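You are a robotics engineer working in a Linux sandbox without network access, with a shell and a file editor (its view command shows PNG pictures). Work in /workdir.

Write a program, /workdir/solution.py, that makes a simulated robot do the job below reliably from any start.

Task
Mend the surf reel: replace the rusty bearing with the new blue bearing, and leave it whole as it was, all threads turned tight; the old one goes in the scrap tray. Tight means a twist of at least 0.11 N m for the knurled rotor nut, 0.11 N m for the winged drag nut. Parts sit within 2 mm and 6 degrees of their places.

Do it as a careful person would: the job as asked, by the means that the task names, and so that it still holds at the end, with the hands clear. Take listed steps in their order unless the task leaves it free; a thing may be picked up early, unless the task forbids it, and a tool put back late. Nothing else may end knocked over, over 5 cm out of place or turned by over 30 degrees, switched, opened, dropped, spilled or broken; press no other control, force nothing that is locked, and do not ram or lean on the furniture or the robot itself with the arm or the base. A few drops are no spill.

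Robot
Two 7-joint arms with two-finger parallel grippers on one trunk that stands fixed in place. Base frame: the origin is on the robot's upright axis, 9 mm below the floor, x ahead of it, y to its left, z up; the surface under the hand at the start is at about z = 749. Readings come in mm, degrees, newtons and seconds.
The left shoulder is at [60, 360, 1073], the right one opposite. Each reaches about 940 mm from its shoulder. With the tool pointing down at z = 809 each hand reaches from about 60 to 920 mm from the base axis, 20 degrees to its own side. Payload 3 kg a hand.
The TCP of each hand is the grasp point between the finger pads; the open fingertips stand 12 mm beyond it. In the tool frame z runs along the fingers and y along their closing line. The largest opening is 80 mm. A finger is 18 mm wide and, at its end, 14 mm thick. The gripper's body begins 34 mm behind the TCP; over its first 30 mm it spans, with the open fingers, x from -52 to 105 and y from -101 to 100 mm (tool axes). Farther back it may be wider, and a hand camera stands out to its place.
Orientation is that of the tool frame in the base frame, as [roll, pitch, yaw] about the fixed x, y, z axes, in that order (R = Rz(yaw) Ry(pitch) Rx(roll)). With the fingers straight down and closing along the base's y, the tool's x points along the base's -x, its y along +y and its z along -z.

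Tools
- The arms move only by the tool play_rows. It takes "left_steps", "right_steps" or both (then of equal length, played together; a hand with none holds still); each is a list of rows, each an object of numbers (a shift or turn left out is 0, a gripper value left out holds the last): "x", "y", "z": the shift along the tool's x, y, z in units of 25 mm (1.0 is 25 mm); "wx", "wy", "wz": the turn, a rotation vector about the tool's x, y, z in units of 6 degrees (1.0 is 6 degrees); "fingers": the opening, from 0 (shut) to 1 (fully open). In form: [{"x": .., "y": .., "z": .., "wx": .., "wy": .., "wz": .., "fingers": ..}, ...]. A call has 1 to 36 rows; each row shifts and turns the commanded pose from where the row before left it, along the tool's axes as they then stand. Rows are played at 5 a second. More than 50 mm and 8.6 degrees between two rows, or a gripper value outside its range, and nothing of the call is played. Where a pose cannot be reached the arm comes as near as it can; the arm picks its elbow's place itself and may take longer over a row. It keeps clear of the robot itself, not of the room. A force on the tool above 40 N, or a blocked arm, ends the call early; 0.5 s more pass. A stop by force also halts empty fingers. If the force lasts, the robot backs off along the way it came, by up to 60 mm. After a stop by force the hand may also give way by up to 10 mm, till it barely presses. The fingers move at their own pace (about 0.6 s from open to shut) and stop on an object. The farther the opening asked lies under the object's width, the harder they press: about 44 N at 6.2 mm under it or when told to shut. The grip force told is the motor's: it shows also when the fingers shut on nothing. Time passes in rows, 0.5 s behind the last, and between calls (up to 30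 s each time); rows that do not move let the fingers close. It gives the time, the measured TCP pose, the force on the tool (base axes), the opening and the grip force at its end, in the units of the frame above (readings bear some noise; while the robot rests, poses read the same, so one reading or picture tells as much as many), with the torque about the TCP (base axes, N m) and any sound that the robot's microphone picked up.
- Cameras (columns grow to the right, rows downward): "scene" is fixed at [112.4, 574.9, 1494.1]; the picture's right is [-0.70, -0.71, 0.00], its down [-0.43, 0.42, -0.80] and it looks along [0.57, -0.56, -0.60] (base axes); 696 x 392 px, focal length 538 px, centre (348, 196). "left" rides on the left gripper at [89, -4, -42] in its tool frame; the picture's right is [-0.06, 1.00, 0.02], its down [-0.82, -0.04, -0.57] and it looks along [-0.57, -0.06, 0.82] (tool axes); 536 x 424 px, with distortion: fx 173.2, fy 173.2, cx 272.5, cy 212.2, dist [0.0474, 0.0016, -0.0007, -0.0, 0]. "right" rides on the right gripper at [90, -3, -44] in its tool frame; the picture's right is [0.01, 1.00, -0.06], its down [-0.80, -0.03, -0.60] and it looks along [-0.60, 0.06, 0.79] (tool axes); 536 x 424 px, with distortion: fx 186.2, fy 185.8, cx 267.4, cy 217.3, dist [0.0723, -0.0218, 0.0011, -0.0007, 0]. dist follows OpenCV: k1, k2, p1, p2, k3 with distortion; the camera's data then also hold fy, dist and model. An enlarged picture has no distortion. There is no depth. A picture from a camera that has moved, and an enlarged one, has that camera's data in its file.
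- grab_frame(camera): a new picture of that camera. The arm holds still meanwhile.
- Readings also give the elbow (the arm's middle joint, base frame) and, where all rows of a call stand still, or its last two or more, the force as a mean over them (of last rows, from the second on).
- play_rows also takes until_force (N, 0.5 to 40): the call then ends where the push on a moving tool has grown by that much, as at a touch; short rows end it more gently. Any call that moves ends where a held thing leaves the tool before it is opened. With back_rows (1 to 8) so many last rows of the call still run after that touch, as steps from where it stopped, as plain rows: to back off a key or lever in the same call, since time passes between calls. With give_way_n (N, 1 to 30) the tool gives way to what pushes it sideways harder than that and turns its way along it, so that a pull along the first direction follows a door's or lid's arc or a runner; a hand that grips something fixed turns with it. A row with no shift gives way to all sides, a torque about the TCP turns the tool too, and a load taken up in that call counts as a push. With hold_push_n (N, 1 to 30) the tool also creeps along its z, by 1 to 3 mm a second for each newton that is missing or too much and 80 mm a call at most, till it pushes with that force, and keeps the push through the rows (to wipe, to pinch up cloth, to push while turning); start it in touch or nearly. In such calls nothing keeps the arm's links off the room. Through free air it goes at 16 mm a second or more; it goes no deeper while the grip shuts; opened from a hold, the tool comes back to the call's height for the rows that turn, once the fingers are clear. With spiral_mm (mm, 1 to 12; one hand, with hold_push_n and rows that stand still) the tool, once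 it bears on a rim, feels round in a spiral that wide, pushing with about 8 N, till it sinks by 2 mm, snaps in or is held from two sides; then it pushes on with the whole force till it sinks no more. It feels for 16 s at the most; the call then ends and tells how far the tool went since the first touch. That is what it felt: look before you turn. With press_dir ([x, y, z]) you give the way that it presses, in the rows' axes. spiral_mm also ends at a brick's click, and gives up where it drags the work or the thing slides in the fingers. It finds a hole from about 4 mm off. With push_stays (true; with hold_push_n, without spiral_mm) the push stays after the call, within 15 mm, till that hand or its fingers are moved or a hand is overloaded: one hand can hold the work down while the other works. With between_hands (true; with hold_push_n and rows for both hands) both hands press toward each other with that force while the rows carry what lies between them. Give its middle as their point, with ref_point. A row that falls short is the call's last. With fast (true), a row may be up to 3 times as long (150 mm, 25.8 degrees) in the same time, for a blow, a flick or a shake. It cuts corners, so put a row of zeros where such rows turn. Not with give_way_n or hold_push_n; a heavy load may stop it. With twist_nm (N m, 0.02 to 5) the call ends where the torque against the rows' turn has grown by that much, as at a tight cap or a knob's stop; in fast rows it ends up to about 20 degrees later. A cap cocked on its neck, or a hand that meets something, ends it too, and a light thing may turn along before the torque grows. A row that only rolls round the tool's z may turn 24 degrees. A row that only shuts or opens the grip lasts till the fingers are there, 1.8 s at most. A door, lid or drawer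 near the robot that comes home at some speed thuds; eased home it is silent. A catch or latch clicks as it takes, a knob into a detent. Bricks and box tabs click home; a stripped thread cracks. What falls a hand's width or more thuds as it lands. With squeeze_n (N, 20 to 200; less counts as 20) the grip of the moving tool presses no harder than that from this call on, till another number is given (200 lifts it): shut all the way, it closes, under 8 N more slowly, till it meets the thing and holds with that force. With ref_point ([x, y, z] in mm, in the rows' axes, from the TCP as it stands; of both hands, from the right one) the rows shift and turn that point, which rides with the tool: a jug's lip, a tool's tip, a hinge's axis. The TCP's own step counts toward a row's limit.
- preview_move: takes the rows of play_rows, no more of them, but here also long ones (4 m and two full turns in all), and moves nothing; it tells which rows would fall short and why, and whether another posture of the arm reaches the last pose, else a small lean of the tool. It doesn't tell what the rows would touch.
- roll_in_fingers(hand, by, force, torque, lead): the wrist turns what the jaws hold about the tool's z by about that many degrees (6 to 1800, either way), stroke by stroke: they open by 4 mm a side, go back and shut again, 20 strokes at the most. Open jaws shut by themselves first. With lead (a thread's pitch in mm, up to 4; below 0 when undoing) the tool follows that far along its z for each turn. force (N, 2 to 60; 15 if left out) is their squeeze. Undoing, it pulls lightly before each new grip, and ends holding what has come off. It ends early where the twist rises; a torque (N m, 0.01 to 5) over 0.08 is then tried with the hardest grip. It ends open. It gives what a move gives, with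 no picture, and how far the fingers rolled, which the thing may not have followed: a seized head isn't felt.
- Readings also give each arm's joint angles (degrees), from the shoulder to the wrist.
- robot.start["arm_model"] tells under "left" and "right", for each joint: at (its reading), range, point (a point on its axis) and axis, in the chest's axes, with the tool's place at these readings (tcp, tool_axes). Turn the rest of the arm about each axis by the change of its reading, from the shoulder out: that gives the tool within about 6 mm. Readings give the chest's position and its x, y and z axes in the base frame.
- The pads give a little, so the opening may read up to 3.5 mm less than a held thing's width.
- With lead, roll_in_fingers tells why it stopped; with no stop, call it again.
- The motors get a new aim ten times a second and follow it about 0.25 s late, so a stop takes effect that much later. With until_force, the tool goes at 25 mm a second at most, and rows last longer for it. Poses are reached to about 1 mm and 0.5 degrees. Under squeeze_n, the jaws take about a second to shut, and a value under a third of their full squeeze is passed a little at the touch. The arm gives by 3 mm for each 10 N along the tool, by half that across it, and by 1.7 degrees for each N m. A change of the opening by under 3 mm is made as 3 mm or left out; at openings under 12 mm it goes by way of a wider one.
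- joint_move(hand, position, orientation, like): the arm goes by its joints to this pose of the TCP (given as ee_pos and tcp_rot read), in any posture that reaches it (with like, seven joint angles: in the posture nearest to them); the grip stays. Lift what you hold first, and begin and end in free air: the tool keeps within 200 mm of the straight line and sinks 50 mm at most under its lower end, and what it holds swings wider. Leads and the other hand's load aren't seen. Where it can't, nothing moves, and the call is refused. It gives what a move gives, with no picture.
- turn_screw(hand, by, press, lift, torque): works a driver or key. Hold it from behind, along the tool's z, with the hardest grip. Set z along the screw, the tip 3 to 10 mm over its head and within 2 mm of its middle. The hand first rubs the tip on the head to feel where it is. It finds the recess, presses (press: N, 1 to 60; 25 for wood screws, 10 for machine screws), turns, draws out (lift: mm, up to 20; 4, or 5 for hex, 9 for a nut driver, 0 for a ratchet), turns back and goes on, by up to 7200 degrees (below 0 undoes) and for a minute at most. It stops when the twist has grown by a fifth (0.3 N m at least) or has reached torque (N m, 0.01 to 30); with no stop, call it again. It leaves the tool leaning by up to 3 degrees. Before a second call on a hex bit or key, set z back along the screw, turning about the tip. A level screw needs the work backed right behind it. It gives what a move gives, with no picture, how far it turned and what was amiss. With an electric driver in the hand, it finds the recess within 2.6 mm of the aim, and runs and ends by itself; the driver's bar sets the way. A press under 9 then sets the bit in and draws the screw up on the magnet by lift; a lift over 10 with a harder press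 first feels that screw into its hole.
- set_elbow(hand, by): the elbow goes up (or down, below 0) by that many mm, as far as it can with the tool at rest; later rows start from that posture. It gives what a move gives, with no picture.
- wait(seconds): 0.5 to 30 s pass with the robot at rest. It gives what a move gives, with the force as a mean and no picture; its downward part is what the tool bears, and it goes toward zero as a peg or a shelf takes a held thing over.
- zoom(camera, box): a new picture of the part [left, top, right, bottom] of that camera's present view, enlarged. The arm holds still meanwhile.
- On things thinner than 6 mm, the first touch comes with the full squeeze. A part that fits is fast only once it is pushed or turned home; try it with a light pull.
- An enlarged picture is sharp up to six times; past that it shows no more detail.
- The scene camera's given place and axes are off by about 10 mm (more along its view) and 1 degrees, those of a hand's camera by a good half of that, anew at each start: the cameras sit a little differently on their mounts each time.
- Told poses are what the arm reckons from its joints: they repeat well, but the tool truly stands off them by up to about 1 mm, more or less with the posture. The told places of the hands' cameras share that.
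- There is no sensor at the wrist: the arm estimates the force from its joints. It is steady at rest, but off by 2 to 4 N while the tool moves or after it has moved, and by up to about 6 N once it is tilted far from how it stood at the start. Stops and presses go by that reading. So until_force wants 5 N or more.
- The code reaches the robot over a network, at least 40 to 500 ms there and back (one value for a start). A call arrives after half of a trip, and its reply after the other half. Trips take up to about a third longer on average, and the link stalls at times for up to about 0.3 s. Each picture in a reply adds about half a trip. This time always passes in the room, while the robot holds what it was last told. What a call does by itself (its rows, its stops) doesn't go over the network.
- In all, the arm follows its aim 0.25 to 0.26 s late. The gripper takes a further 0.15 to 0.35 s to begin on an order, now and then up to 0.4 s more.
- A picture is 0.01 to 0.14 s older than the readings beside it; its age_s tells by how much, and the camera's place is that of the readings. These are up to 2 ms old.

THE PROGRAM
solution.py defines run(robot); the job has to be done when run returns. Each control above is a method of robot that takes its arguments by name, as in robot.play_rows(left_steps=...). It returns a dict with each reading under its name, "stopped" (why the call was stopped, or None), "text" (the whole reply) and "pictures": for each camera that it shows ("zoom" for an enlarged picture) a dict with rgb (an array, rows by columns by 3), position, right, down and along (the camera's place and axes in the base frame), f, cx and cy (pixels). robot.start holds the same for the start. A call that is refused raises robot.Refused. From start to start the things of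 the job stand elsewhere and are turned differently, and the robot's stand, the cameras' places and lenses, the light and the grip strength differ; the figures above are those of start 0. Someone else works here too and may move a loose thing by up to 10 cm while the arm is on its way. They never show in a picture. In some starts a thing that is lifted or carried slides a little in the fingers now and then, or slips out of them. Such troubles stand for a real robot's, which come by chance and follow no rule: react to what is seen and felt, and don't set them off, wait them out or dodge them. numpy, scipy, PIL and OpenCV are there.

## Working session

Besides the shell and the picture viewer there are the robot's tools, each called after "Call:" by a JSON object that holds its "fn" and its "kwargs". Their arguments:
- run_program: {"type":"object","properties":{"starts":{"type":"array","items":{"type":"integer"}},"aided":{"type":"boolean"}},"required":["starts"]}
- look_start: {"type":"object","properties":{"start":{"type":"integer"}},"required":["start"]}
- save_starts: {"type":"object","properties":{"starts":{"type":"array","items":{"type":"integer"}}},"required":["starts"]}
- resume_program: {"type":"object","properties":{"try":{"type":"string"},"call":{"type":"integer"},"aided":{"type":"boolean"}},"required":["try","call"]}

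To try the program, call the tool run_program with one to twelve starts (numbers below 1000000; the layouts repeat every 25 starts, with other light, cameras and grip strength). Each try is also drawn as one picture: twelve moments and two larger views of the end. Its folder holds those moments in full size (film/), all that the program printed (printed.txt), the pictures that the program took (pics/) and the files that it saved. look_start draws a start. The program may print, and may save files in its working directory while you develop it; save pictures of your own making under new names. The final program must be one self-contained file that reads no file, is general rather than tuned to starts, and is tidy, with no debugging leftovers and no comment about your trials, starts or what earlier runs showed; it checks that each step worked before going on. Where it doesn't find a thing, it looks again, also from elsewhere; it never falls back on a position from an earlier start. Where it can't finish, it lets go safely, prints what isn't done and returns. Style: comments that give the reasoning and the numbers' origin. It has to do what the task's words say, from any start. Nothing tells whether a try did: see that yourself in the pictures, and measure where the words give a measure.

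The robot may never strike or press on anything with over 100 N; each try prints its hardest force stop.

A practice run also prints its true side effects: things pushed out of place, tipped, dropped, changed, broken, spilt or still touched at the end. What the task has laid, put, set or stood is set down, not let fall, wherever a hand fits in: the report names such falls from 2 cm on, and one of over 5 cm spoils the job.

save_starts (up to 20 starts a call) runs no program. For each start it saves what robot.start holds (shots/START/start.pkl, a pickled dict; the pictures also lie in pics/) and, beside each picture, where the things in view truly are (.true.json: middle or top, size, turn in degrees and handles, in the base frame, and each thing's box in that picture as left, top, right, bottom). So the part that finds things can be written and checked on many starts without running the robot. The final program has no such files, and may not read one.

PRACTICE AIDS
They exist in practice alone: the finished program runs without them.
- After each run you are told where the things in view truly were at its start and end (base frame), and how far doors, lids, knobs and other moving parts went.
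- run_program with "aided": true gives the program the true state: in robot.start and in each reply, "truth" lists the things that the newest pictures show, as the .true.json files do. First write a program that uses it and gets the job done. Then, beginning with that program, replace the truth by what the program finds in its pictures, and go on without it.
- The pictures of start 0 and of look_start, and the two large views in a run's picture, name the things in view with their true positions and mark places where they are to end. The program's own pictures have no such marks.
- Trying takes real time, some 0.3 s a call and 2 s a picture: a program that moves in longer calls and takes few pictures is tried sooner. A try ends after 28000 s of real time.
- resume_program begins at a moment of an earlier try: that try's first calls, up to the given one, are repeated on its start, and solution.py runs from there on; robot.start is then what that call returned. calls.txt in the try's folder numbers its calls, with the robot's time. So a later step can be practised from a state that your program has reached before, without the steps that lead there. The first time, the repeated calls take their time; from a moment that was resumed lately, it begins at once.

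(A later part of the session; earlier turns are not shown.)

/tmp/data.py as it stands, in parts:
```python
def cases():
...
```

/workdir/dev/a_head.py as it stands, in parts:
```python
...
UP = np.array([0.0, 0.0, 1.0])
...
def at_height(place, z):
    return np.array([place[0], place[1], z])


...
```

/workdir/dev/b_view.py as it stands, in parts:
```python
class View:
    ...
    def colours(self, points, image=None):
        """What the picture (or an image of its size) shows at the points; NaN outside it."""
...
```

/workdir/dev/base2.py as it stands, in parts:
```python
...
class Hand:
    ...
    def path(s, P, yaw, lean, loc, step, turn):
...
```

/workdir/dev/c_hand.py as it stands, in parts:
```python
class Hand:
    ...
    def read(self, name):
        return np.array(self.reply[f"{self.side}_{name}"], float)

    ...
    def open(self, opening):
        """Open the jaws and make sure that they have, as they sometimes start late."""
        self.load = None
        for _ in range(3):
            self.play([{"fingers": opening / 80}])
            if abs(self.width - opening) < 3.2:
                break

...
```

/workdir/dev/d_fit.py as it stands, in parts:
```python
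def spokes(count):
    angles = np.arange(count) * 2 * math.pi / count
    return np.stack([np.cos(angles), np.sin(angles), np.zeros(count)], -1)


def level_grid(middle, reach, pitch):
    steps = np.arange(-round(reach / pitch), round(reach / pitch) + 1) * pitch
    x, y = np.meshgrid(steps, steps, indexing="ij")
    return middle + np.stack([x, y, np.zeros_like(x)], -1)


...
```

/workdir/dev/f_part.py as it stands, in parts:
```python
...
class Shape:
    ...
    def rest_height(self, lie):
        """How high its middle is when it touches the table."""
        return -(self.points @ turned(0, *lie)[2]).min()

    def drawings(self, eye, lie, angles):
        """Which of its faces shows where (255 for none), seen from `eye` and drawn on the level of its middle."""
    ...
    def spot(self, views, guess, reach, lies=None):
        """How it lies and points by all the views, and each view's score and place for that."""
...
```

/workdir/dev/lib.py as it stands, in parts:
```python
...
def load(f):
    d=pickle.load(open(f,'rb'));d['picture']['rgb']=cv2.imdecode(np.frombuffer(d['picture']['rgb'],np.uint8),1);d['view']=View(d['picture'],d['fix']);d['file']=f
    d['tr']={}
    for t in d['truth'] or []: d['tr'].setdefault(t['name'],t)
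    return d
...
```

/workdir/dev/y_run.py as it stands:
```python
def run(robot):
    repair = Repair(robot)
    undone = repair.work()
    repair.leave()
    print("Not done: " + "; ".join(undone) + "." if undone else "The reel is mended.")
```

```bash
cd /workdir && cat > /tmp/mk.py <<'E'
exec(open('/workdir/dev/lib.py').read())
NAMES={'drag nut':'winged drag nut','spool':'surf reel spool','shim':'red spool shim','clicker gear':'clicker gear','rotor nut':'knurled rotor nut','rotor':'surf reel rotor','retainer':'bearing retainer','rusty bearing':'rusty bearing','blue bearing':'blue bearing'}
C=[c for c in pickle.load(open('/workdir/dev/cases.pk','rb')) if '059_' not in c['fs'][0]]
for s in (1,2,4,7,10,11):
    for k,n in ((1,'blue bearing'),(11,'rusty bearing'),(13,'retainer'),(14,'rotor'),(15,'rotor nut'),(17,'clicker gear'),(18,'shim'),(19,'spool'),(20,'drag nut')):
        fs=sorted(glob.glob(f'/workdir/runs/059_start{s}/v???_{k:02d}-*.pkl'));ds=[pickle.load(open(f,'rb')) for f in fs];got=[]
        for i in range(len(ds)-1):
            a,b=ds[i:i+2]
            if a['kind']=='zoom'==b['kind'] and np.allclose(a['target'],b['target']):
                t=[t for d in (a,b) for t in d['truth'] or [] if t['name']==NAMES[n]]
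                if t and np.linalg.norm((t[-1]['centre']-a['target'])[:2])<20:
                    z=a['target'][2]-PARTS[n].shape.height/2;got.append(dict(n=n,s=s,fs=fs[i:i+2],coarse=None,z=z,guess=at_height(a['target'],z),t=t[-1]))
        C+=got[:1]+(got[-1:] if k==11 and len(got)>1 else [])
W={}
for c in C:
    r=os.path.dirname(c['fs'][0])
    if r not in W:
        ds=[d for d in map(load,sorted(glob.glob(r+'/v*.pkl'))) if d['kind']=='zoom'];M=[]
        for d in ds:
            m=d['view'].colours(level_grid(at_height(ds[1]['target'],c['z'])+[-210,0,0],60,6).reshape(-1,3));m=m[~np.isnan(m[:,0])]
            if len(m)>60: M.append(np.median(m,0))
        W[r]=np.median(M,0) if M else None
    c['white']=W[r]
    vs=[load(f)['view'] for f in c['fs']];c['found']=PARTS[c['n']].shape.spot(vs,c['guess'],20,None if c['t']['tilt']>5 else PARTS[c['n']].shape.lies[:1])
print(len(C),[k[-10:] for k,v in W.items() if v is None]);pickle.dump([c for c in C if c['white'] is not None],open('/workdir/dev/cases.pk','wb'))
E
python3 /tmp/mk.py; cat > /tmp/a.py <<'E'
exec(open('/workdir/dev/lib.py').read())
C=pickle.load(open('/workdir/dev/cases.pk','rb'));R={}
for c in C:
    S=PARTS[c['n']].shape;lie,ang,sc,pl=c['found']
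    if sc.min()<.21 or (c['n']=='drag nut' and c['s']==30): continue
    for f,p in zip(c['fs'],pl):
        v=load(f)['view'];m=p+S.rest_height(lie)*UP;dr=next(S.drawings(v.eye-m,lie,[ang]));im=(cv2.GaussianBlur(v.colours(level_grid(m,len(dr)//2*S.pitch,S.pitch)),(0,0),.8)+4)/(c['white']+4)
        for col in set(S.colours):
            k=np.isin(dr//6,[i for i,x in enumerate(S.colours) if x is col]);r,g,b=im[k].T
            if k.sum()>30: R.setdefault((c['n'],col.__name__),[]).append(np.nanpercentile([g,r/g,g/b,im[k].max(1),im[k].min(1)/im[k].max(1)],[25,75],axis=1))
v=load('/workdir/runs/059_start10/v055_11-tray.pkl');w=[c['white'] for c in C if '059_start10' in c['fs'][0]][0]
for f in (54,55): v=load('/workdir/runs/059_start10/v0%d_11-tray.pkl'%f);x=np.median(v['view'].colours(v['target']+7*spokes(20)),0)/w;print('bronze',x)
print('g r/g g/b max sat: min of q25 .. max of q75')
for k,a in R.items(): a=np.array(a);print(k,len(a),*[f"{a[:,0,i].min():.2f}({np.median(a[:,0,i]):.2f}..{np.median(a[:,1,i]):.2f}){a[:,1,i].max():.2f}" for i in range(5)])
E
python3 /tmp/a.py
```

```text
187 []
bronze [1.15 0.79 0.48]
bronze [1.34 0.93 0.57]
g r/g g/b max sat: min of q25 .. max of q75
('drag nut', 'black') 44 0.21(0.30..0.37)0.75 0.92(1.00..1.02)1.04 0.90(0.99..1.00)1.03 0.21(0.30..0.37)0.77 0.83(0.97..0.99)0.99
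('spool', 'teal') 46 0.20(0.48..0.64)1.00 0.55(0.80..0.97)1.56 0.94(1.11..1.18)1.59 0.24(0.51..0.67)1.00 0.41(0.74..0.86)0.90
('spool', 'pale') 46 0.34(1.01..1.07)1.66 0.78(1.01..1.02)1.11 0.87(1.03..1.05)1.16 0.37(1.04..1.11)1.74 0.71(0.93..0.95)0.99
('spool', 'orange') 46 0.24(0.42..0.57)0.81 1.32(1.41..1.84)2.97 1.05(1.21..1.95)8.46 0.46(0.75..0.88)1.24 0.04(0.28..0.57)0.69
('shim', 'red') 44 0.31(0.41..0.43)0.57 2.23(2.69..2.82)3.56 0.85(1.05..1.07)1.49 0.91(1.10..1.15)1.47 0.21(0.33..0.35)0.44
('clicker gear', 'pale') 36 0.43(1.02..1.13)1.56 0.90(1.02..1.02)1.04 0.91(1.03..1.05)1.08 0.48(1.05..1.14)1.59 0.82(0.93..0.95)0.99
('rotor nut', 'yellow') 40 0.45(0.70..0.99)1.40 1.02(1.17..1.21)1.24 1.35(1.67..2.00)2.67 0.52(0.82..1.14)1.65 0.31(0.42..0.51)0.66
('rotor', 'pale') 40 0.50(0.88..1.01)1.24 0.85(1.01..1.02)1.05 0.83(1.01..1.02)1.06 0.56(0.89..1.03)1.38 0.72(0.95..0.97)0.99
('rotor', 'black') 40 0.14(0.30..0.38)0.57 0.86(1.00..1.01)1.03 0.84(0.98..1.00)1.01 0.16(0.31..0.38)0.60 0.73(0.97..0.99)0.99
('retainer', 'pale') 34 0.82(1.08..1.13)1.64 0.97(1.02..1.02)1.04 0.83(1.03..1.04)1.08 0.83(1.11..1.17)1.65 0.83(0.94..0.95)0.99
('rusty bearing', 'rusty') 46 0.24(0.34..0.43)0.56 1.31(1.38..1.56)1.63 0.99(1.21..1.35)1.55 0.36(0.48..0.66)0.83 0.41(0.47..0.60)0.74
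('blue bearing', 'pale') 40 0.38(0.72..1.03)1.39 0.84(1.00..1.01)1.03 0.85(0.97..1.03)1.06 0.42(0.74..1.08)1.44 0.72(0.92..0.96)0.98
('blue bearing', 'blue') 40 0.46(0.64..0.71)0.96 0.55(0.64..0.77)0.85 0.50(0.56..0.65)0.74 0.79(1.11..1.16)1.49 0.29(0.36..0.50)0.62
```

```bash
cd /workdir && ls -la dev && cat dev/mk.sh && wc -l dev/[a-h]_*.py dev/y_run.py && cat dev/a_head.py dev/b_view.py dev/c_hand.py
```

```text
total 272
drwxr-xr-x 3 agent agent   4096 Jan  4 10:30 .
drwxr-xr-x 8 agent agent   4096 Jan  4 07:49 ..
-rw-r--r-- 1 agent agent   2713 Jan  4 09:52 a_head.py
-rw-r--r-- 1 agent agent   2291 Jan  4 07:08 b_view.py
-rw-r--r-- 1 agent agent   5160 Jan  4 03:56 base.py
-rw-r--r-- 1 agent agent   4690 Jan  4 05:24 base2.py
-rw-r--r-- 1 agent agent   9590 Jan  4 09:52 c_hand.py
-rw-r--r-- 1 agent agent 100626 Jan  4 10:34 cases.pk
-rw-r--r-- 1 agent agent   2101 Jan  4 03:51 coll.py
-rw-r--r-- 1 agent agent    802 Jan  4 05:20 coll2.py
-rw-r--r-- 1 agent agent   1019 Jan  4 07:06 crops.py
-rw-r--r-- 1 agent agent   2433 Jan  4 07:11 d_fit.py
-rw-r--r-- 1 agent agent   1036 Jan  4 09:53 e1.py
-rw-r--r-- 1 agent agent   1432 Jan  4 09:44 e2.py
-rw-r--r-- 1 agent agent   1807 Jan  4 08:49 e3.py
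-rw-r--r-- 1 agent agent   4642 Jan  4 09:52 e_reel.py
-rw-r--r-- 1 agent agent    403 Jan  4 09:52 ed.py
-rw-r--r-- 1 agent agent   7030 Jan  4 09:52 f_part.py
-rw-r--r-- 1 agent agent  17962 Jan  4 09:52 g_bench.py
-rw-r--r-- 1 agent agent  19786 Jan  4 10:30 h_job.py
-rw-r--r-- 1 agent agent   1787 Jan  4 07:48 lib.py
-rwxr-xr-x 1 agent agent    286 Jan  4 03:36 m.sh
-rw-r--r-- 1 agent agent    221 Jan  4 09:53 mk.sh
-rw-r--r-- 1 agent agent    502 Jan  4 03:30 mont.py
drwxr-xr-x 3 agent agent   4096 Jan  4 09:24 old
-rw-r--r-- 1 agent agent   1273 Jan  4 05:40 ortho.py
-rw-r--r-- 1 agent agent    334 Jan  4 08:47 tr.sh
-rw-r--r-- 1 agent agent    176 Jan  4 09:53 y_run.py
-rw-r--r-- 1 agent agent    891 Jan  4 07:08 z_log.py
-rw-r--r-- 1 agent agent   2928 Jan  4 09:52 z_trace.py
cd /workdir; cat dev/[a-h]_*.py dev/y_run.py dev/z_log.py dev/z_trace.py dev/e1.py $(for e in "$@"; do echo dev/$e.py; done) > solution.py; python3 -m py_compile solution.py && python3 -m pyflakes solution.py 2>/dev/null
   85 dev/a_head.py
   43 dev/b_view.py
  213 dev/c_hand.py
   45 dev/d_fit.py
   96 dev/e_reel.py
  138 dev/f_part.py
  346 dev/g_bench.py
  409 dev/h_job.py
    5 dev/y_run.py
 1380 total
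import math
from contextlib import suppress
from dataclasses import dataclass, replace
from itertools import product

import cv2
import numpy as np
from scipy.optimize import least_squares
from scipy.spatial.transform import Rotation

UP = np.array([0.0, 0.0, 1.0])
UPRIGHT, ON_EDGE, UPSIDE_DOWN = (0, 0), (90, 0), (180, 0)  # ways to lie: tilt, and spin about the own axis

# Points of the hand, in tool axes.
TCP = np.zeros(3)
TIPS = np.array([0.0, 0.0, 12.0])
CORNER = np.array([-9.0, 0.0, 12.0])  # the fingertips' lowest edge when the camera's side is raised
CAMERA = np.array([89.0, 0.0, -42.0])

# Heights on the reel, in mm above the table.
NECK_TOP = 91.0
PINION_TOP = 121.0
FLANGE_RIM = 156.0
SHAFT_TOP = 166.0
CRUISE = 190.0  # clears the whole reel
ROTOR_ARM = 36.0  # from the axis to the middle of either arm
THREAD = 6.0  # both threads are six turns of 1 mm
TRIES = 4


class Stuck(Exception):
    """A step failed and trying it again didn't help."""


class Slipped(Exception):
    """The part that was being carried has left the fingers."""


@dataclass(frozen=True)
class Grip:
    foot: tuple  # where the part's foot then is, in tool axes
    width: float  # what the jaws read on it
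    opening: float  # enough to pass over it, not enough to meet its neighbours
    lean: float = 0.0


@dataclass(eq=False)
class Part:
    name: str
    seat: float  # height of its foot on the reel
    grip: Grip  # for taking it off and putting it on
    waist: tuple  # where else it can be gripped, however it lies: height, width, distance from its axis
    shape: "Shape"
    place: np.ndarray = None  # its foot, as last known, while it is on the table
    angle: float = 0.0  # which way it points there
    lie: tuple = UPRIGHT

    def placed(self, points):
        """Points given from its middle, where they are on the table."""
        return self.place + self.shape.rest_height(self.lie) * UP + points @ turned(self.angle, *self.lie).T


def wrapped(degrees, period=360):
    return (degrees + period / 2) % period - period / 2


def heading(degrees):
    return np.array([math.cos(math.radians(degrees)), math.sin(math.radians(degrees)), 0.0])


def at_height(place, z):
    return np.array([place[0], place[1], z])


def turned(angle, tilt, spin=0.0):
    """Axes of a thing that is spun about its own axis and tilted toward the direction `angle`."""
    return Rotation.from_euler("ZYZ", [angle, tilt, spin], degrees=True).as_matrix()


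def attitude(yaw, lean=0.0):
    """Tool axes for fingers pointing down. At yaw 0 the camera is on the robot's side;
    a positive lean lowers the camera's side, a negative one raises it."""
    return turned(yaw, -lean) @ np.diag([-1.0, 1.0, -1.0])


class View:
    """A picture with its camera, corrected by `fix` (shift in mm, turn in degrees, camera axes)."""

    def __init__(self, picture, fix=np.zeros(6)):
        self.picture = picture
        self.rgb = np.asarray(picture["rgb"], np.float32)
        self.focal = np.array([picture["f"], picture.get("fy") or picture["f"]])
        self.middle = np.array([picture["cx"], picture["cy"]])
        self.correct(fix)

    def correct(self, fix):
        told = np.array([self.picture[k] for k in ("right", "down", "along")], float).T
        self.eye = np.array(self.picture["position"], float) + told @ fix[:3]
        self.axes = told @ Rotation.from_rotvec(fix[3:], degrees=True).as_matrix()

    def project(self, points):
        seen = (np.asarray(points, float) - self.eye) @ self.axes
        depth = np.maximum(seen[..., 2], 1.0)
        x, y = seen[..., 0] / depth, seen[..., 1] / depth
        if self.picture.get("dist") is not None:
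            k1, k2, p1, p2, k3 = self.picture["dist"]
            r2 = np.minimum(x * x + y * y, 3.5)  # the polynomial folds back outside the picture
            gain = 1 + r2 * (k1 + r2 * (k2 + r2 * k3))
            x, y = (x * gain + 2 * p1 * x * y + p2 * (r2 + 2 * x * x),
                    y * gain + 2 * p2 * x * y + p1 * (r2 + 2 * y * y))
        return np.stack([x, y], -1) * self.focal + self.middle

    def colours(self, points, image=None):
        """What the picture (or an image of its size) shows at the points; NaN outside it."""
        image = self.rgb if image is None else image
        pixels = self.project(points).astype(np.float32)
        flat = pixels.reshape(-1, 1, 2)
        values = [cv2.remap(image, flat[i:i + 30000], None, cv2.INTER_LINEAR, borderValue=(np.nan,) * 4)
                  for i in range(0, len(flat), 30000)]  # remap takes under 2**15 rows
        return np.concatenate(values).reshape(pixels.shape[:-1] + image.shape[2:])

    def on_level(self, pixels, z):
        """Where the rays through pixels of an undistorted picture meet the height z."""
        flat = (np.asarray(pixels, float) - self.middle) / self.focal
        rays = np.concatenate([flat, np.ones(flat.shape[:-1] + (1,))], -1) @ self.axes.T
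        return self.eye + rays * ((z - self.eye[2]) / rays[..., 2])[..., None]


class Hand:
    """One arm with its camera. A pose is a yaw, a lean and the place of `point`, which rides with the tool."""

    def __init__(self, robot, side):
        self.robot, self.side = robot, side
        self.sign = 1 if side == "left" else -1  # the right arm's yaws mirror the left's
        self.reply = robot.start
        self.point = TCP
        self.load = None  # the grip in which it carries a part
        self.fix = np.zeros(6)
        self.shoulder = np.array([60.0, self.sign * 360.0, 1073.0])
        self.yaw = self.lean = 0.0
        self.resync()
        self.first_picture = robot.start["pictures"][side]
        self.first_pose = self.tcp, self.axes

    def read(self, name):
        return np.array(self.reply[f"{self.side}_{name}"], float)

    @property
    def tcp(self):
        return self.read("ee_pos")

    @property
    def axes(self):
        return Rotation.from_euler("xyz", self.read("tcp_rot"), degrees=True).as_matrix()

    @property
    def place(self):
        return self.tcp + self.axes @ self.point

    @property
    def aim(self):
        return self.sent_tcp + self.sent_axes @ self.point - self.nudge

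    @property
    def width(self):
        return float(self.read("width"))

    def resync(self):
        """Rows are relative to the commanded pose, which after a stop is where the tool stands."""
        self.sent_tcp, self.sent_axes, self.nudge = self.tcp, self.axes, np.zeros(3)
        closing = self.sent_axes[:, 1]
        yaw = self.yaw + wrapped(math.degrees(math.atan2(-closing[0], closing[1])) - self.yaw)
        tipped = attitude(yaw).T @ self.sent_axes
        lean = math.degrees(math.atan2(-tipped[0, 2], tipped[2, 2]))
        if math.hypot(yaw - self.yaw, lean - self.lean) > 1:
            self.yaw, self.lean = yaw, lean

    def reaches(self, tcp, axes):
        """Whether the pose is in reach with the elbow still bent; a straight arm flips its posture.
        By the arm model the wrist is 207 mm behind the TCP and 88 mm aside, 719 mm from the shoulder at most."""
        to_wrist = tcp - 207 * axes[:, 2] - self.shoulder
        along = to_wrist @ axes[:, 2]
        across = np.linalg.norm(to_wrist - along * axes[:, 2]) - 88
        return 250 < math.hypot(along, across) < 712

    def towards(self, tcp):
        """The place, drawn in to the shoulder as far as the upright hand needs to reach it."""
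        for share in np.arange(1, 0.3, -0.02):
            drawn = self.shoulder + (tcp - self.shoulder) * (share, share, 1)
            if self.reaches(drawn, attitude(0)):
                return drawn
        return tcp

    def outward(self, place):
        x, y, _ = place - self.shoulder
        return math.degrees(math.atan2(y, x))

    def side_yaw(self, place):
        """The yaw for a raised camera: fingers 75 degrees across the forearm, since in line with it the wrist locks."""
        return self.outward(place) - self.sign * 105

    def yaws(self, first, second):
        """Two yaws given for the left arm as this arm's, the lower first."""
        return sorted((self.sign * first, self.sign * second))

    def play(self, rows, **options):
        """False where the robot ended the move early."""
        for i in range(0, len(rows), 36):
            self.reply = self.robot.play_rows(**{f"{self.side}_steps": rows[i:i + 36]}, **options)
            short = self.reply["stopped"] or "out of reach" in self.reply["text"]
            slipped = self.load and self.width < self.load.width - 4
            if short or slipped:
                self.resync()
                if slipped:
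                    self.load = None
                    raise Slipped
                return False
        return True

    def row(self, shift, spin):
        """The next row. The robot rounds shifts to 0.1 mm, which would add up if it weren't followed here."""
        shift, spin = np.round(shift, 1), np.round(spin, 2)
        self.sent_tcp = self.sent_tcp + self.sent_axes @ shift
        self.sent_axes = self.sent_axes @ Rotation.from_rotvec(spin, degrees=True).as_matrix()
        return dict(zip(("x", "y", "z", "wx", "wy", "wz"), map(float, (*shift / 25, *spin / 6))))

    def rows_to(self, place, axes):
        shift = self.sent_axes.T @ (place + self.nudge - axes @ self.point - self.sent_tcp)
        spin = Rotation.from_matrix(self.sent_axes.T @ axes).as_rotvec(degrees=True)
        excess = max(np.linalg.norm(shift) / 49, np.linalg.norm(spin) / 8.4)  # over a row's limits
        if excess <= 1:
            return [self.row(shift, spin)]
        return [self.row(shift / excess, spin / excess)] + self.rows_to(place, axes)

    def follow(self, legs, step=40.0, turn=7.5, **options):
        """Move in straight legs (place, yaw, lean), by at most `step` mm and `turn` degrees a row."""
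        rows, start = [], np.r_[self.aim, self.yaw, self.lean]
        for end in map(np.hstack, legs):
            count = max(1, np.linalg.norm((end - start)[:3]) / step, np.linalg.norm((end - start)[3:]) / turn)
            for pose in np.linspace(start, end, math.ceil(count) + 1)[1:]:
                rows += self.rows_to(pose[:3], attitude(*pose[3:]))
            start = end
        self.yaw = (self.yaw + legs[-1][1]) / 2  # so that a stop on the way is read as the right turn
        if not self.play(rows, **options):
            return False
        _, self.yaw, self.lean = legs[-1]
        return True

    def move(self, goal, yaw=None, lean=None, **options):
        leg = goal, self.yaw if yaw is None else yaw, self.lean if lean is None else lean
        return self.follow([leg], **options)

    def stand_aside(self):
        self.point = TCP
        self.move(np.array([380.0, self.sign * 580.0, 1180.0]), 0.0, 0.0)

    def roll(self, degrees, rise=0.0):
        """Turn the upright hand about its own axis, anticlockwise from above, which may be done in long rows."""
        count = max(1, math.ceil(abs(degrees) / 22))
        rises = np.diff(np.linspace(0, rise, count + 1).round(1))
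        self.yaw += degrees / 2
        if not self.play([self.row(-UP * each, -UP * degrees / count) for each in rises]):
            return False
        self.yaw += degrees / 2
        return True

    def feel(self, goal, force=8.0, step=4.0):
        """Go straight up or down to the goal; False if something is in the way.
        The force reading is noisy, so a stop counts only if it comes again at the same height."""
        yaw, lean = self.yaw, self.lean
        back = math.copysign(3.0, self.aim[2] - goal[2])
        last = math.inf
        for _ in range(6):
            if self.move(goal, yaw, lean, step=step, until_force=force):
                return True
            height = self.place[2]
            if abs(height - last) < 1.5:
                break
            last, step = height, min(step, 2.0)
            self.move(at_height(goal, height + back), yaw, lean)
        return False

    def press(self, force, lowest):
        """Push straight down till the tool bears about that force; False if it sinks to `lowest` instead.
        The arm gives 0.3 mm a newton or more, so steps of that size never overshoot."""
        free = self.read("contact_force")[2]
        for _ in range(25):
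            missing = force + free - self.read("contact_force")[2]
            if missing < 2 or self.place[2] < lowest or not self.move(self.aim - 0.3 * missing * UP, step=2):
                break
        return self.place[2] > lowest

    def open(self, opening):
        """Open the jaws and make sure that they have, as they sometimes start late."""
        self.load = None
        for _ in range(3):
            self.play([{"fingers": opening / 80}])
            if abs(self.width - opening) < 3.2:
                break

    def grip(self, width, squeeze=200):
        self.play([{"fingers": 0.0}], squeeze_n=squeeze)
        if self.width > width + 1:
            self.rest()
        return self.holds(width)

    def holds(self, width):
        return abs(self.width - width) < 2.0

    def settle(self, goal, within=0.5):
        """Joint friction leaves the tool up to a millimetre off its aim. Nudge it there,
        by less than the whole error, which would overshoot, and never so far that it presses."""
        for _ in range(6):
            if np.linalg.norm((goal - self.place) * (1, 1, 0.5)) < within:
                break
            self.nudge = np.clip(self.nudge + 0.7 * (self.aim - self.place), -2, 2)
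            self.move(goal)

    def rest(self):
        """The tool creeps on for a moment after a move, and a picture is older than its pose."""
        self.play([{}, {}])

    def picture(self):
        self.rest()
        self.reply = {**self.reply, **self.robot.grab_frame(camera=self.side)}
        return View(self.reply["pictures"][self.side], self.fix)

    def close_up(self, target, radius):
        """An enlarged picture of the ball round the target."""
        self.rest()
        tcp, axes = self.first_pose
        corners = target + radius * np.vstack([np.eye(3), -np.eye(3)])
        pixels = View(self.first_picture, self.fix).project(tcp + (corners - self.tcp) @ self.axes @ axes.T)
        size = np.array(self.first_picture["rgb"].shape[1::-1])
        half = size / 2 * np.clip(1.1 * (np.ptp(pixels, axis=0) / size).max(), 1 / 6, 0.9)
        middle = np.clip(pixels.mean(0), half, size - half)
        box = [int(v) for v in (*(middle - half), *(middle + half))]
        self.reply = {**self.reply, **self.robot.zoom(camera=self.side, box=box)}
        return View(self.reply["pictures"]["zoom"], self.fix)
```

```bash
cd /workdir && cat dev/d_fit.py dev/e_reel.py
```

```text
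def spokes(count):
    angles = np.arange(count) * 2 * math.pi / count
    return np.stack([np.cos(angles), np.sin(angles), np.zeros(count)], -1)


def level_grid(middle, reach, pitch):
    steps = np.arange(-round(reach / pitch), round(reach / pitch) + 1) * pitch
    x, y = np.meshgrid(steps, steps, indexing="ij")
    return middle + np.stack([x, y, np.zeros_like(x)], -1)


def rim_pixels(view, middle, radius, wall, span, step=0):
    """Edge pixels within `span` mm of the outline of an upright disc whose top is at `middle`,
    and how far under that top each lies: where the wall faces the camera the outline is its foot.
    `step` is +1 or -1 where it's known to get brighter or darker outwards."""
    outward = spokes(120)
    drop = np.where(outward @ (view.eye - middle) > radius, wall, 0.0)
    offsets = np.linspace(-span, span, 2 * round(span / 0.08) + 1)
    points = (middle - drop[:, None] * UP)[:, None] + outward[:, None] * (radius + offsets)[:, None]
    slope = np.gradient(cv2.GaussianBlur(view.colours(points), (0, 1), 2.0), axis=1)
    strength = np.nan_to_num(step * slope.sum(-1) if step else np.linalg.norm(slope, axis=-1))
    best = np.clip(strength.argmax(1), 1, len(offsets) - 2)
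    before, peak, after = (strength[np.arange(len(best)), best + k] for k in (-1, 0, 1))
    clear = (peak > np.maximum(before, after)) & (peak > 0.3 * np.median(peak))
    between = 0.5 * (after - before) / np.maximum(2 * peak - before - after, 1e-6)  # the parabola's top
    found = radius + offsets[best] + between * (offsets[1] - offsets[0])
    return view.project(middle - drop[:, None] * UP + outward * found[:, None])[clear], drop[clear]


def rim_misfit(view, pixels, drop, middle, radius):
    return np.linalg.norm((view.on_level(pixels, middle[2] - drop) - middle)[:, :2], axis=1) - radius


def spot_flange(view, guess, reach):
    """Middle of the spool's pale flange round the black drag nut, and how well it matches (0 to 1)."""
    grid = level_grid(guess, reach + 30, 0.5)
    grey = view.colours(grid).mean(-1)
    grey = np.nan_to_num(grey, nan=np.nanmedian(grey))
    radius = np.linalg.norm(level_grid(TCP, 30, 0.5), axis=-1)
    pattern = np.select([radius < 17, radius < 27.5], [0.0, 1.0], 0.35).astype(np.float32)
    match = cv2.matchTemplate(grey, pattern, cv2.TM_CCOEFF_NORMED)
    i, j = np.unravel_index(match.argmax(), match.shape)
    return grid[i + 60, j + 60], float(match[i, j])


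def ramp(value, low, high):
    return np.clip(np.nan_to_num((value - low) / (high - low)), 0, 1)


def reel_likeness(view, feet):
    """How much the picture looks like the whole reel standing at each of these places (0 to 1):
    orange skirt, teal line, pale flange, black nut."""
    toward = (view.eye - feet) * (1, 1, 0)
    toward /= np.linalg.norm(toward, axis=-1, keepdims=True) + 1e-6
    aside = np.cross(UP, toward)

    def band(radius, height, angles):
        ways = [toward * math.cos(a) + aside * math.sin(a) for a in np.radians(angles)]
        return np.array([view.colours(feet + radius * way + height * UP) for way in ways]) + 4

    skirt, line = band(28, 124, (-30, 0, 30)), band(25, 146, (-30, 0, 30))
    flange, nut = band(23, 157, (-100, -50, 0, 50, 100)), band(8, 162, (0, 120, 240))
    orange = ramp((skirt[..., 0] - skirt[..., 1:].max(-1)) / skirt.sum(-1), 0.05, 0.18).mean(0)
    teal = ramp(np.minimum(line[..., 1] - line[..., 0], 3 * (line[..., 1] - 0.9 * line[..., 2]))
                / line.sum(-1), 0.02, 0.12).mean(0)
    ring = ramp(flange.min(-1) / nut.max(-1).mean(0), 1.1, 2.0).mean(0)
    return ((orange + 0.1) * (teal + 0.3) * (ring + 0.1) / 1.573).astype(np.float32)


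def reel_candidates(views, table):
    """Likely places of the reel's foot, the best first. The cameras disagree by a
    centimetre or two, so each one's evidence is spread that far before they are added."""
    feet = level_grid(np.array([600.0, 0.0, table]), 480, 4)
    maps = [reel_likeness(view, feet) for view in views]
    votes = sum(cv2.GaussianBlur(cv2.dilate(m, np.ones((7, 7))), (0, 0), 2.5) for m in maps)
    found = []
    while len(found) < 3 and votes.max() > 0.3:
        best = np.unravel_index(votes.argmax(), votes.shape)
        found.append((feet[best], votes.max()))
        votes[np.linalg.norm(feet - feet[best], axis=-1) < 70] = 0
    return found


def calibrate(views, guess):
    """The hand camera's error, and the middles of the spool's flange and of the drag nut's disc.
    Both rims must come out at one place from every view."""
    spread = np.repeat([6.0, 0.6], 3)  # how far the told camera pose may be off
    pixels = [view.project(spot_flange(view, guess, 30)[0]) for view in views]

    def middles_apart(q):
        for view in views:
            view.correct(q[:6])
        return np.concatenate([(view.on_level(pixel, q[8]) - q[6:])[:2] for view, pixel in zip(views, pixels)]
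                              + [q[:6] / spread, (q[8:] - guess[2]) / 20])

    def rims_apart(q):
        misfits = [0.1 * q[:6] / spread]
        for view, (flange, nut) in zip(views, rims):
            view.correct(q[:6])
            misfits += [rim_misfit(view, *flange, q[6:9], q[12]), rim_misfit(view, *nut, q[9:12], q[13])]
        return np.concatenate(misfits)

    q = least_squares(middles_apart, np.r_[np.zeros(6), guess]).x
    q = np.r_[q, q[6:] + 5.5 * UP, 27.3, 16.9]
    for span in (3.0, 1.5, 0.8):
        rims = []
        for view in views:
            view.correct(q[:6])
            edge, drop = rim_pixels(view, q[6:9], q[12], 1.0, span, -1)
            far = drop == 0  # the flange's near side shows two edges close together
            rims.append(((edge[far], drop[far]), rim_pixels(view, q[9:12], q[13], 4.6, span, +1)))
        fit = least_squares(rims_apart, q, loss="cauchy", f_scale=span / 4)
        q = fit.x
    rims_apart(q)
    return q[:6], q[6:9], q[9:12], float(np.median(abs(fit.fun)))


def rotor_angle(views, foot):
    """Direction of the rotor's bail. The dark tops of its two arms give the angle, the bright wire the side."""
    ring = spokes(16)
    arms = np.vstack([ring * (6.0, 3.1, 0) + (0, side * 35.0, 56) for side in (1, -1)])
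    outward = 0.8 * np.vstack([ring, ring])
    wire = np.array([heading(a) for a in range(-70, 71, 5)])

    def brightness(points, angle):
        return np.array([np.log(view.colours(foot + points @ turned(angle, 0).T).mean(-1) + 10) for view in views])

    def arm_edges(angle):
        step = brightness(arms + outward, angle) - brightness(arms - outward, angle)
        return np.nansum(np.minimum(np.maximum(step, -0.5 * step), 0.5))

    def wire_gleam(angle):
        inside, on, outside = (brightness(wire * r + (51 + 5 * wire[:, :1]) * UP, angle) for r in (36.5, 38.7, 41))
        return np.nansum(np.minimum(abs(on - inside), 0.3) + np.minimum(abs(on - outside), 0.3))

    angles = np.arange(-90, 90, 0.5)
    scores = np.array([arm_edges(angle) for angle in angles])
    angle = angles[sum(np.roll(scores, k) for k in range(-2, 3)).argmax()]
    return float(max((angle, angle + 180), key=wire_gleam))
```

```bash
cd /workdir && cat dev/f_part.py
```

```text
# How well a pixel has a colour (0 to 1). The picture's median brightness counts as 1,
# and the limits leave room for the cameras' colour casts.

def blue(r, g, b):
    return ramp((b - r) / (b + r), 0.12, 0.3) * ramp(b / g, 1.05, 1.25)


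def teal(r, g, b):
    return ramp(g / r, 1.1, 1.4) * ramp(g / b, 0.88, 1.0)


def red(r, g, b):
    return ramp(r / np.maximum(g, b), 1.4, 1.9)


def orange(r, g, b):
    return ramp(r / g, 1.1, 1.35) * ramp(r / b, 1.3, 1.8)


def rusty(r, g, b):
    return ramp(r / g, 1.1, 1.3) * ramp(g / b, 1.05, 1.25)


def yellow(r, g, b):
    return ramp((r - b) / (r + b), 0.14, 0.3) * ramp(g / r, 0.5, 0.62)


def pale(r, g, b):
    return ramp(np.min([r, g, b], 0) / np.max([r, g, b], 0), 0.55, 0.72) * ramp(g, 0.5, 0.75)


def black(r, g, b):
    return ramp(np.max([r, g, b], 0), 0.85, 0.65)


def edge_field(image, faint):
    """Edges as complex numbers of twice their direction, so that either sign counts. All that are stronger
    than `faint` count alike: steel on the grey table has next to no contrast."""
    along_x, along_y = np.gradient(cv2.GaussianBlur(image, (0, 0), 0.8), axis=(0, 1))
    edges = np.nan_to_num(((along_x + 1j * along_y) ** 2).sum(-1))
    return edges / (abs(edges) + faint ** 2)


def summed(values, weights):
    return cv2.filter2D(values.astype(np.float32), -1, weights.astype(np.float32), borderType=cv2.BORDER_CONSTANT)


class Shape:
    """A part as a set of tubes: colour, inner and outer radius, bottom and top, and for
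    those that aren't whole, from which x to which. `lies` are the ways it comes to rest on a table."""

    def __init__(self, *tubes, lies=(UPRIGHT, ON_EDGE), ribs=0):
        self.lies, self.colours = lies, [tube[0] for tube in tubes]
        self.radius, self.height = (max(tube[k] for tube in tubes) for k in (2, 4))
        self.round = all(len(tube) == 5 for tube in tubes)
        self.pitch = max(0.5, self.radius / 35)  # mm a pixel of its drawings
        grain = self.pitch / 1.8  # fine enough to leave no pixel empty
        layers = np.outer(np.linspace(0, self.height, math.ceil(self.height / grain) + 1), UP)
        grid = (level_grid(TCP, self.radius, grain).reshape(-1, 1, 3) + layers).reshape(-1, 3)
        measures = np.hypot(grid[:, 0], grid[:, 1]), grid[:, 2], grid[:, 0]
        points, faces = [], []
        for n, (_, *limits) in enumerate(tubes):
            depths = np.array([(measures[k // 2] - limit) * (-1) ** k for k, limit in enumerate(limits)])
            skin = abs(depths.min(0) - grain / 2) < 0.51 * grain
            points.append(grid[skin] - self.height / 2 * UP)
            faces.append(6 * n + depths[:, skin].argmin(0))
        self.points, self.faces = np.vstack(points), np.concatenate(faces)
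        outer_wall = self.faces == 6 * len(tubes) - 5
        self.ribs = 3 * (outer_wall & (np.sin(ribs * np.angle(self.points @ (1, 1j, 0))) > 0))

    def rest_height(self, lie):
        """How high its middle is when it touches the table."""
        return -(self.points @ turned(0, *lie)[2]).min()

    def drawings(self, eye, lie, angles):
        """Which of its faces shows where (255 for none), seen from `eye` and drawn on the level of its middle."""
        points = self.points @ turned(0, *lie).T
        order = np.argsort(points[:, 2])  # what is higher is drawn later
        points, faces = points[order], (self.faces + self.ribs * (lie == ON_EDGE))[order]
        scale = eye[2] / (eye[2] - points[:, 2])
        spread, shift = points @ (1, 1j, 0) * scale, eye @ (1, 1j, 0) * (1 - scale)
        for angle in np.radians(angles):
            flat = (spread * np.exp(1j * angle) + shift) / self.pitch
            cells = np.round([flat.real, flat.imag]).astype(int)
            half = abs(cells).max() + 3
            drawing = np.full((2 * half + 1, 2 * half + 1), 255, np.uint8)
            drawing[tuple(cells + half)] = faces
            yield drawing

    def matches(self, view, guess, reach, lie, angles):
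        """For each angle, how well the picture shows it within `reach` of the guess (0 to 1), and where.
        Its lines must be there both along and across it, or any straight edge would pass for a ring on edge."""
        middle = self.rest_height(lie) * UP
        places = level_grid(guess, reach + self.radius + self.height / 2 + 2, self.pitch)
        image = view.colours(places + middle)
        edges = edge_field(np.log(image + 20), 0.03)
        shares = np.moveaxis(cv2.GaussianBlur(image, (0, 0), 0.8) + 4, -1, 0) / (np.median(view.rgb) + 4)
        tints = [colour(*shares) for colour in self.colours]
        in_reach = abs(places - guess).max(-1) < reach
        for angle, drawing in zip(angles, self.drawings(view.eye - guess - middle, lie, angles)):
            lines = edge_field((drawing[..., None] == np.unique(drawing)).astype(np.float32), 0.4)
            across = (lines * np.exp(-2j * math.radians(angle))).real > 0
            fits = [np.maximum(summed(edges.real, some.real) + summed(edges.imag, some.imag), 0) / abs(some).sum()
                    for some in lines * abs(lines) * [across, ~across]]
            colour = sum(summed(tint, drawing // 6 == n) for n, tint in enumerate(tints)) / (drawing < 255).sum()
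            score = np.sqrt(fits[0] * fits[1]) * colour ** 2 * in_reach
            i, j = np.unravel_index(score.argmax(), score.shape)
            peak = np.s_[max(i - 3, 0):i + 4, max(j - 3, 0):j + 4]
            weights = np.maximum(score[peak] - 0.8 * score[i, j], 1e-12)
            yield score[i, j], *np.tensordot(weights, places[peak], 2) / weights.sum()

    def spot(self, views, guess, reach, lies=None):
        """How it lies and points by all the views, and each view's score and place for that."""
        def best(lie, angles, guesses, within):
            angles = [0] if self.round and lie[0] % 180 == 0 else angles
            found = np.array([list(self.matches(*each, within, lie, angles)) for each in zip(views, guesses)])
            k = found[..., 0].sum(0).argmax()
            return lie, float(angles[k]), found[:, k, 0], found[:, k, 1:]

        def refined(lie):
            _, angle, _, places = best(lie, range(0, 360, 12), [guess] * len(views), reach)
            return best(lie, angle + np.arange(-7, 8), places, 4)

        return max(map(refined, lies or self.lies), key=lambda found: found[2].sum())


def spot_tray(view, guess, reach):
    """Corners of the yellow tray (100 by 80 mm, its rim 22 mm up), or None."""
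    grid = level_grid(guess, reach, 2)
    mask = yellow(*np.moveaxis(view.colours(grid + 20 * UP) + 4, -1, 0)) > 0.95
    mask = cv2.morphologyEx(mask.astype(np.uint8), cv2.MORPH_CLOSE, np.ones((3, 3)))
    for outline in cv2.findContours(mask, cv2.RETR_EXTERNAL, cv2.CHAIN_APPROX_SIMPLE)[0]:
        box = cv2.minAreaRect(outline)
        if abs(2 * np.sort(box[1]) - (80, 100)).sum() < 35 and cv2.contourArea(outline) > 0.7 * np.prod(box[1]):
            return np.array([grid[0, 0] + (2 * i, 2 * j, 0) for j, i in cv2.boxPoints(box)])
    return None
```

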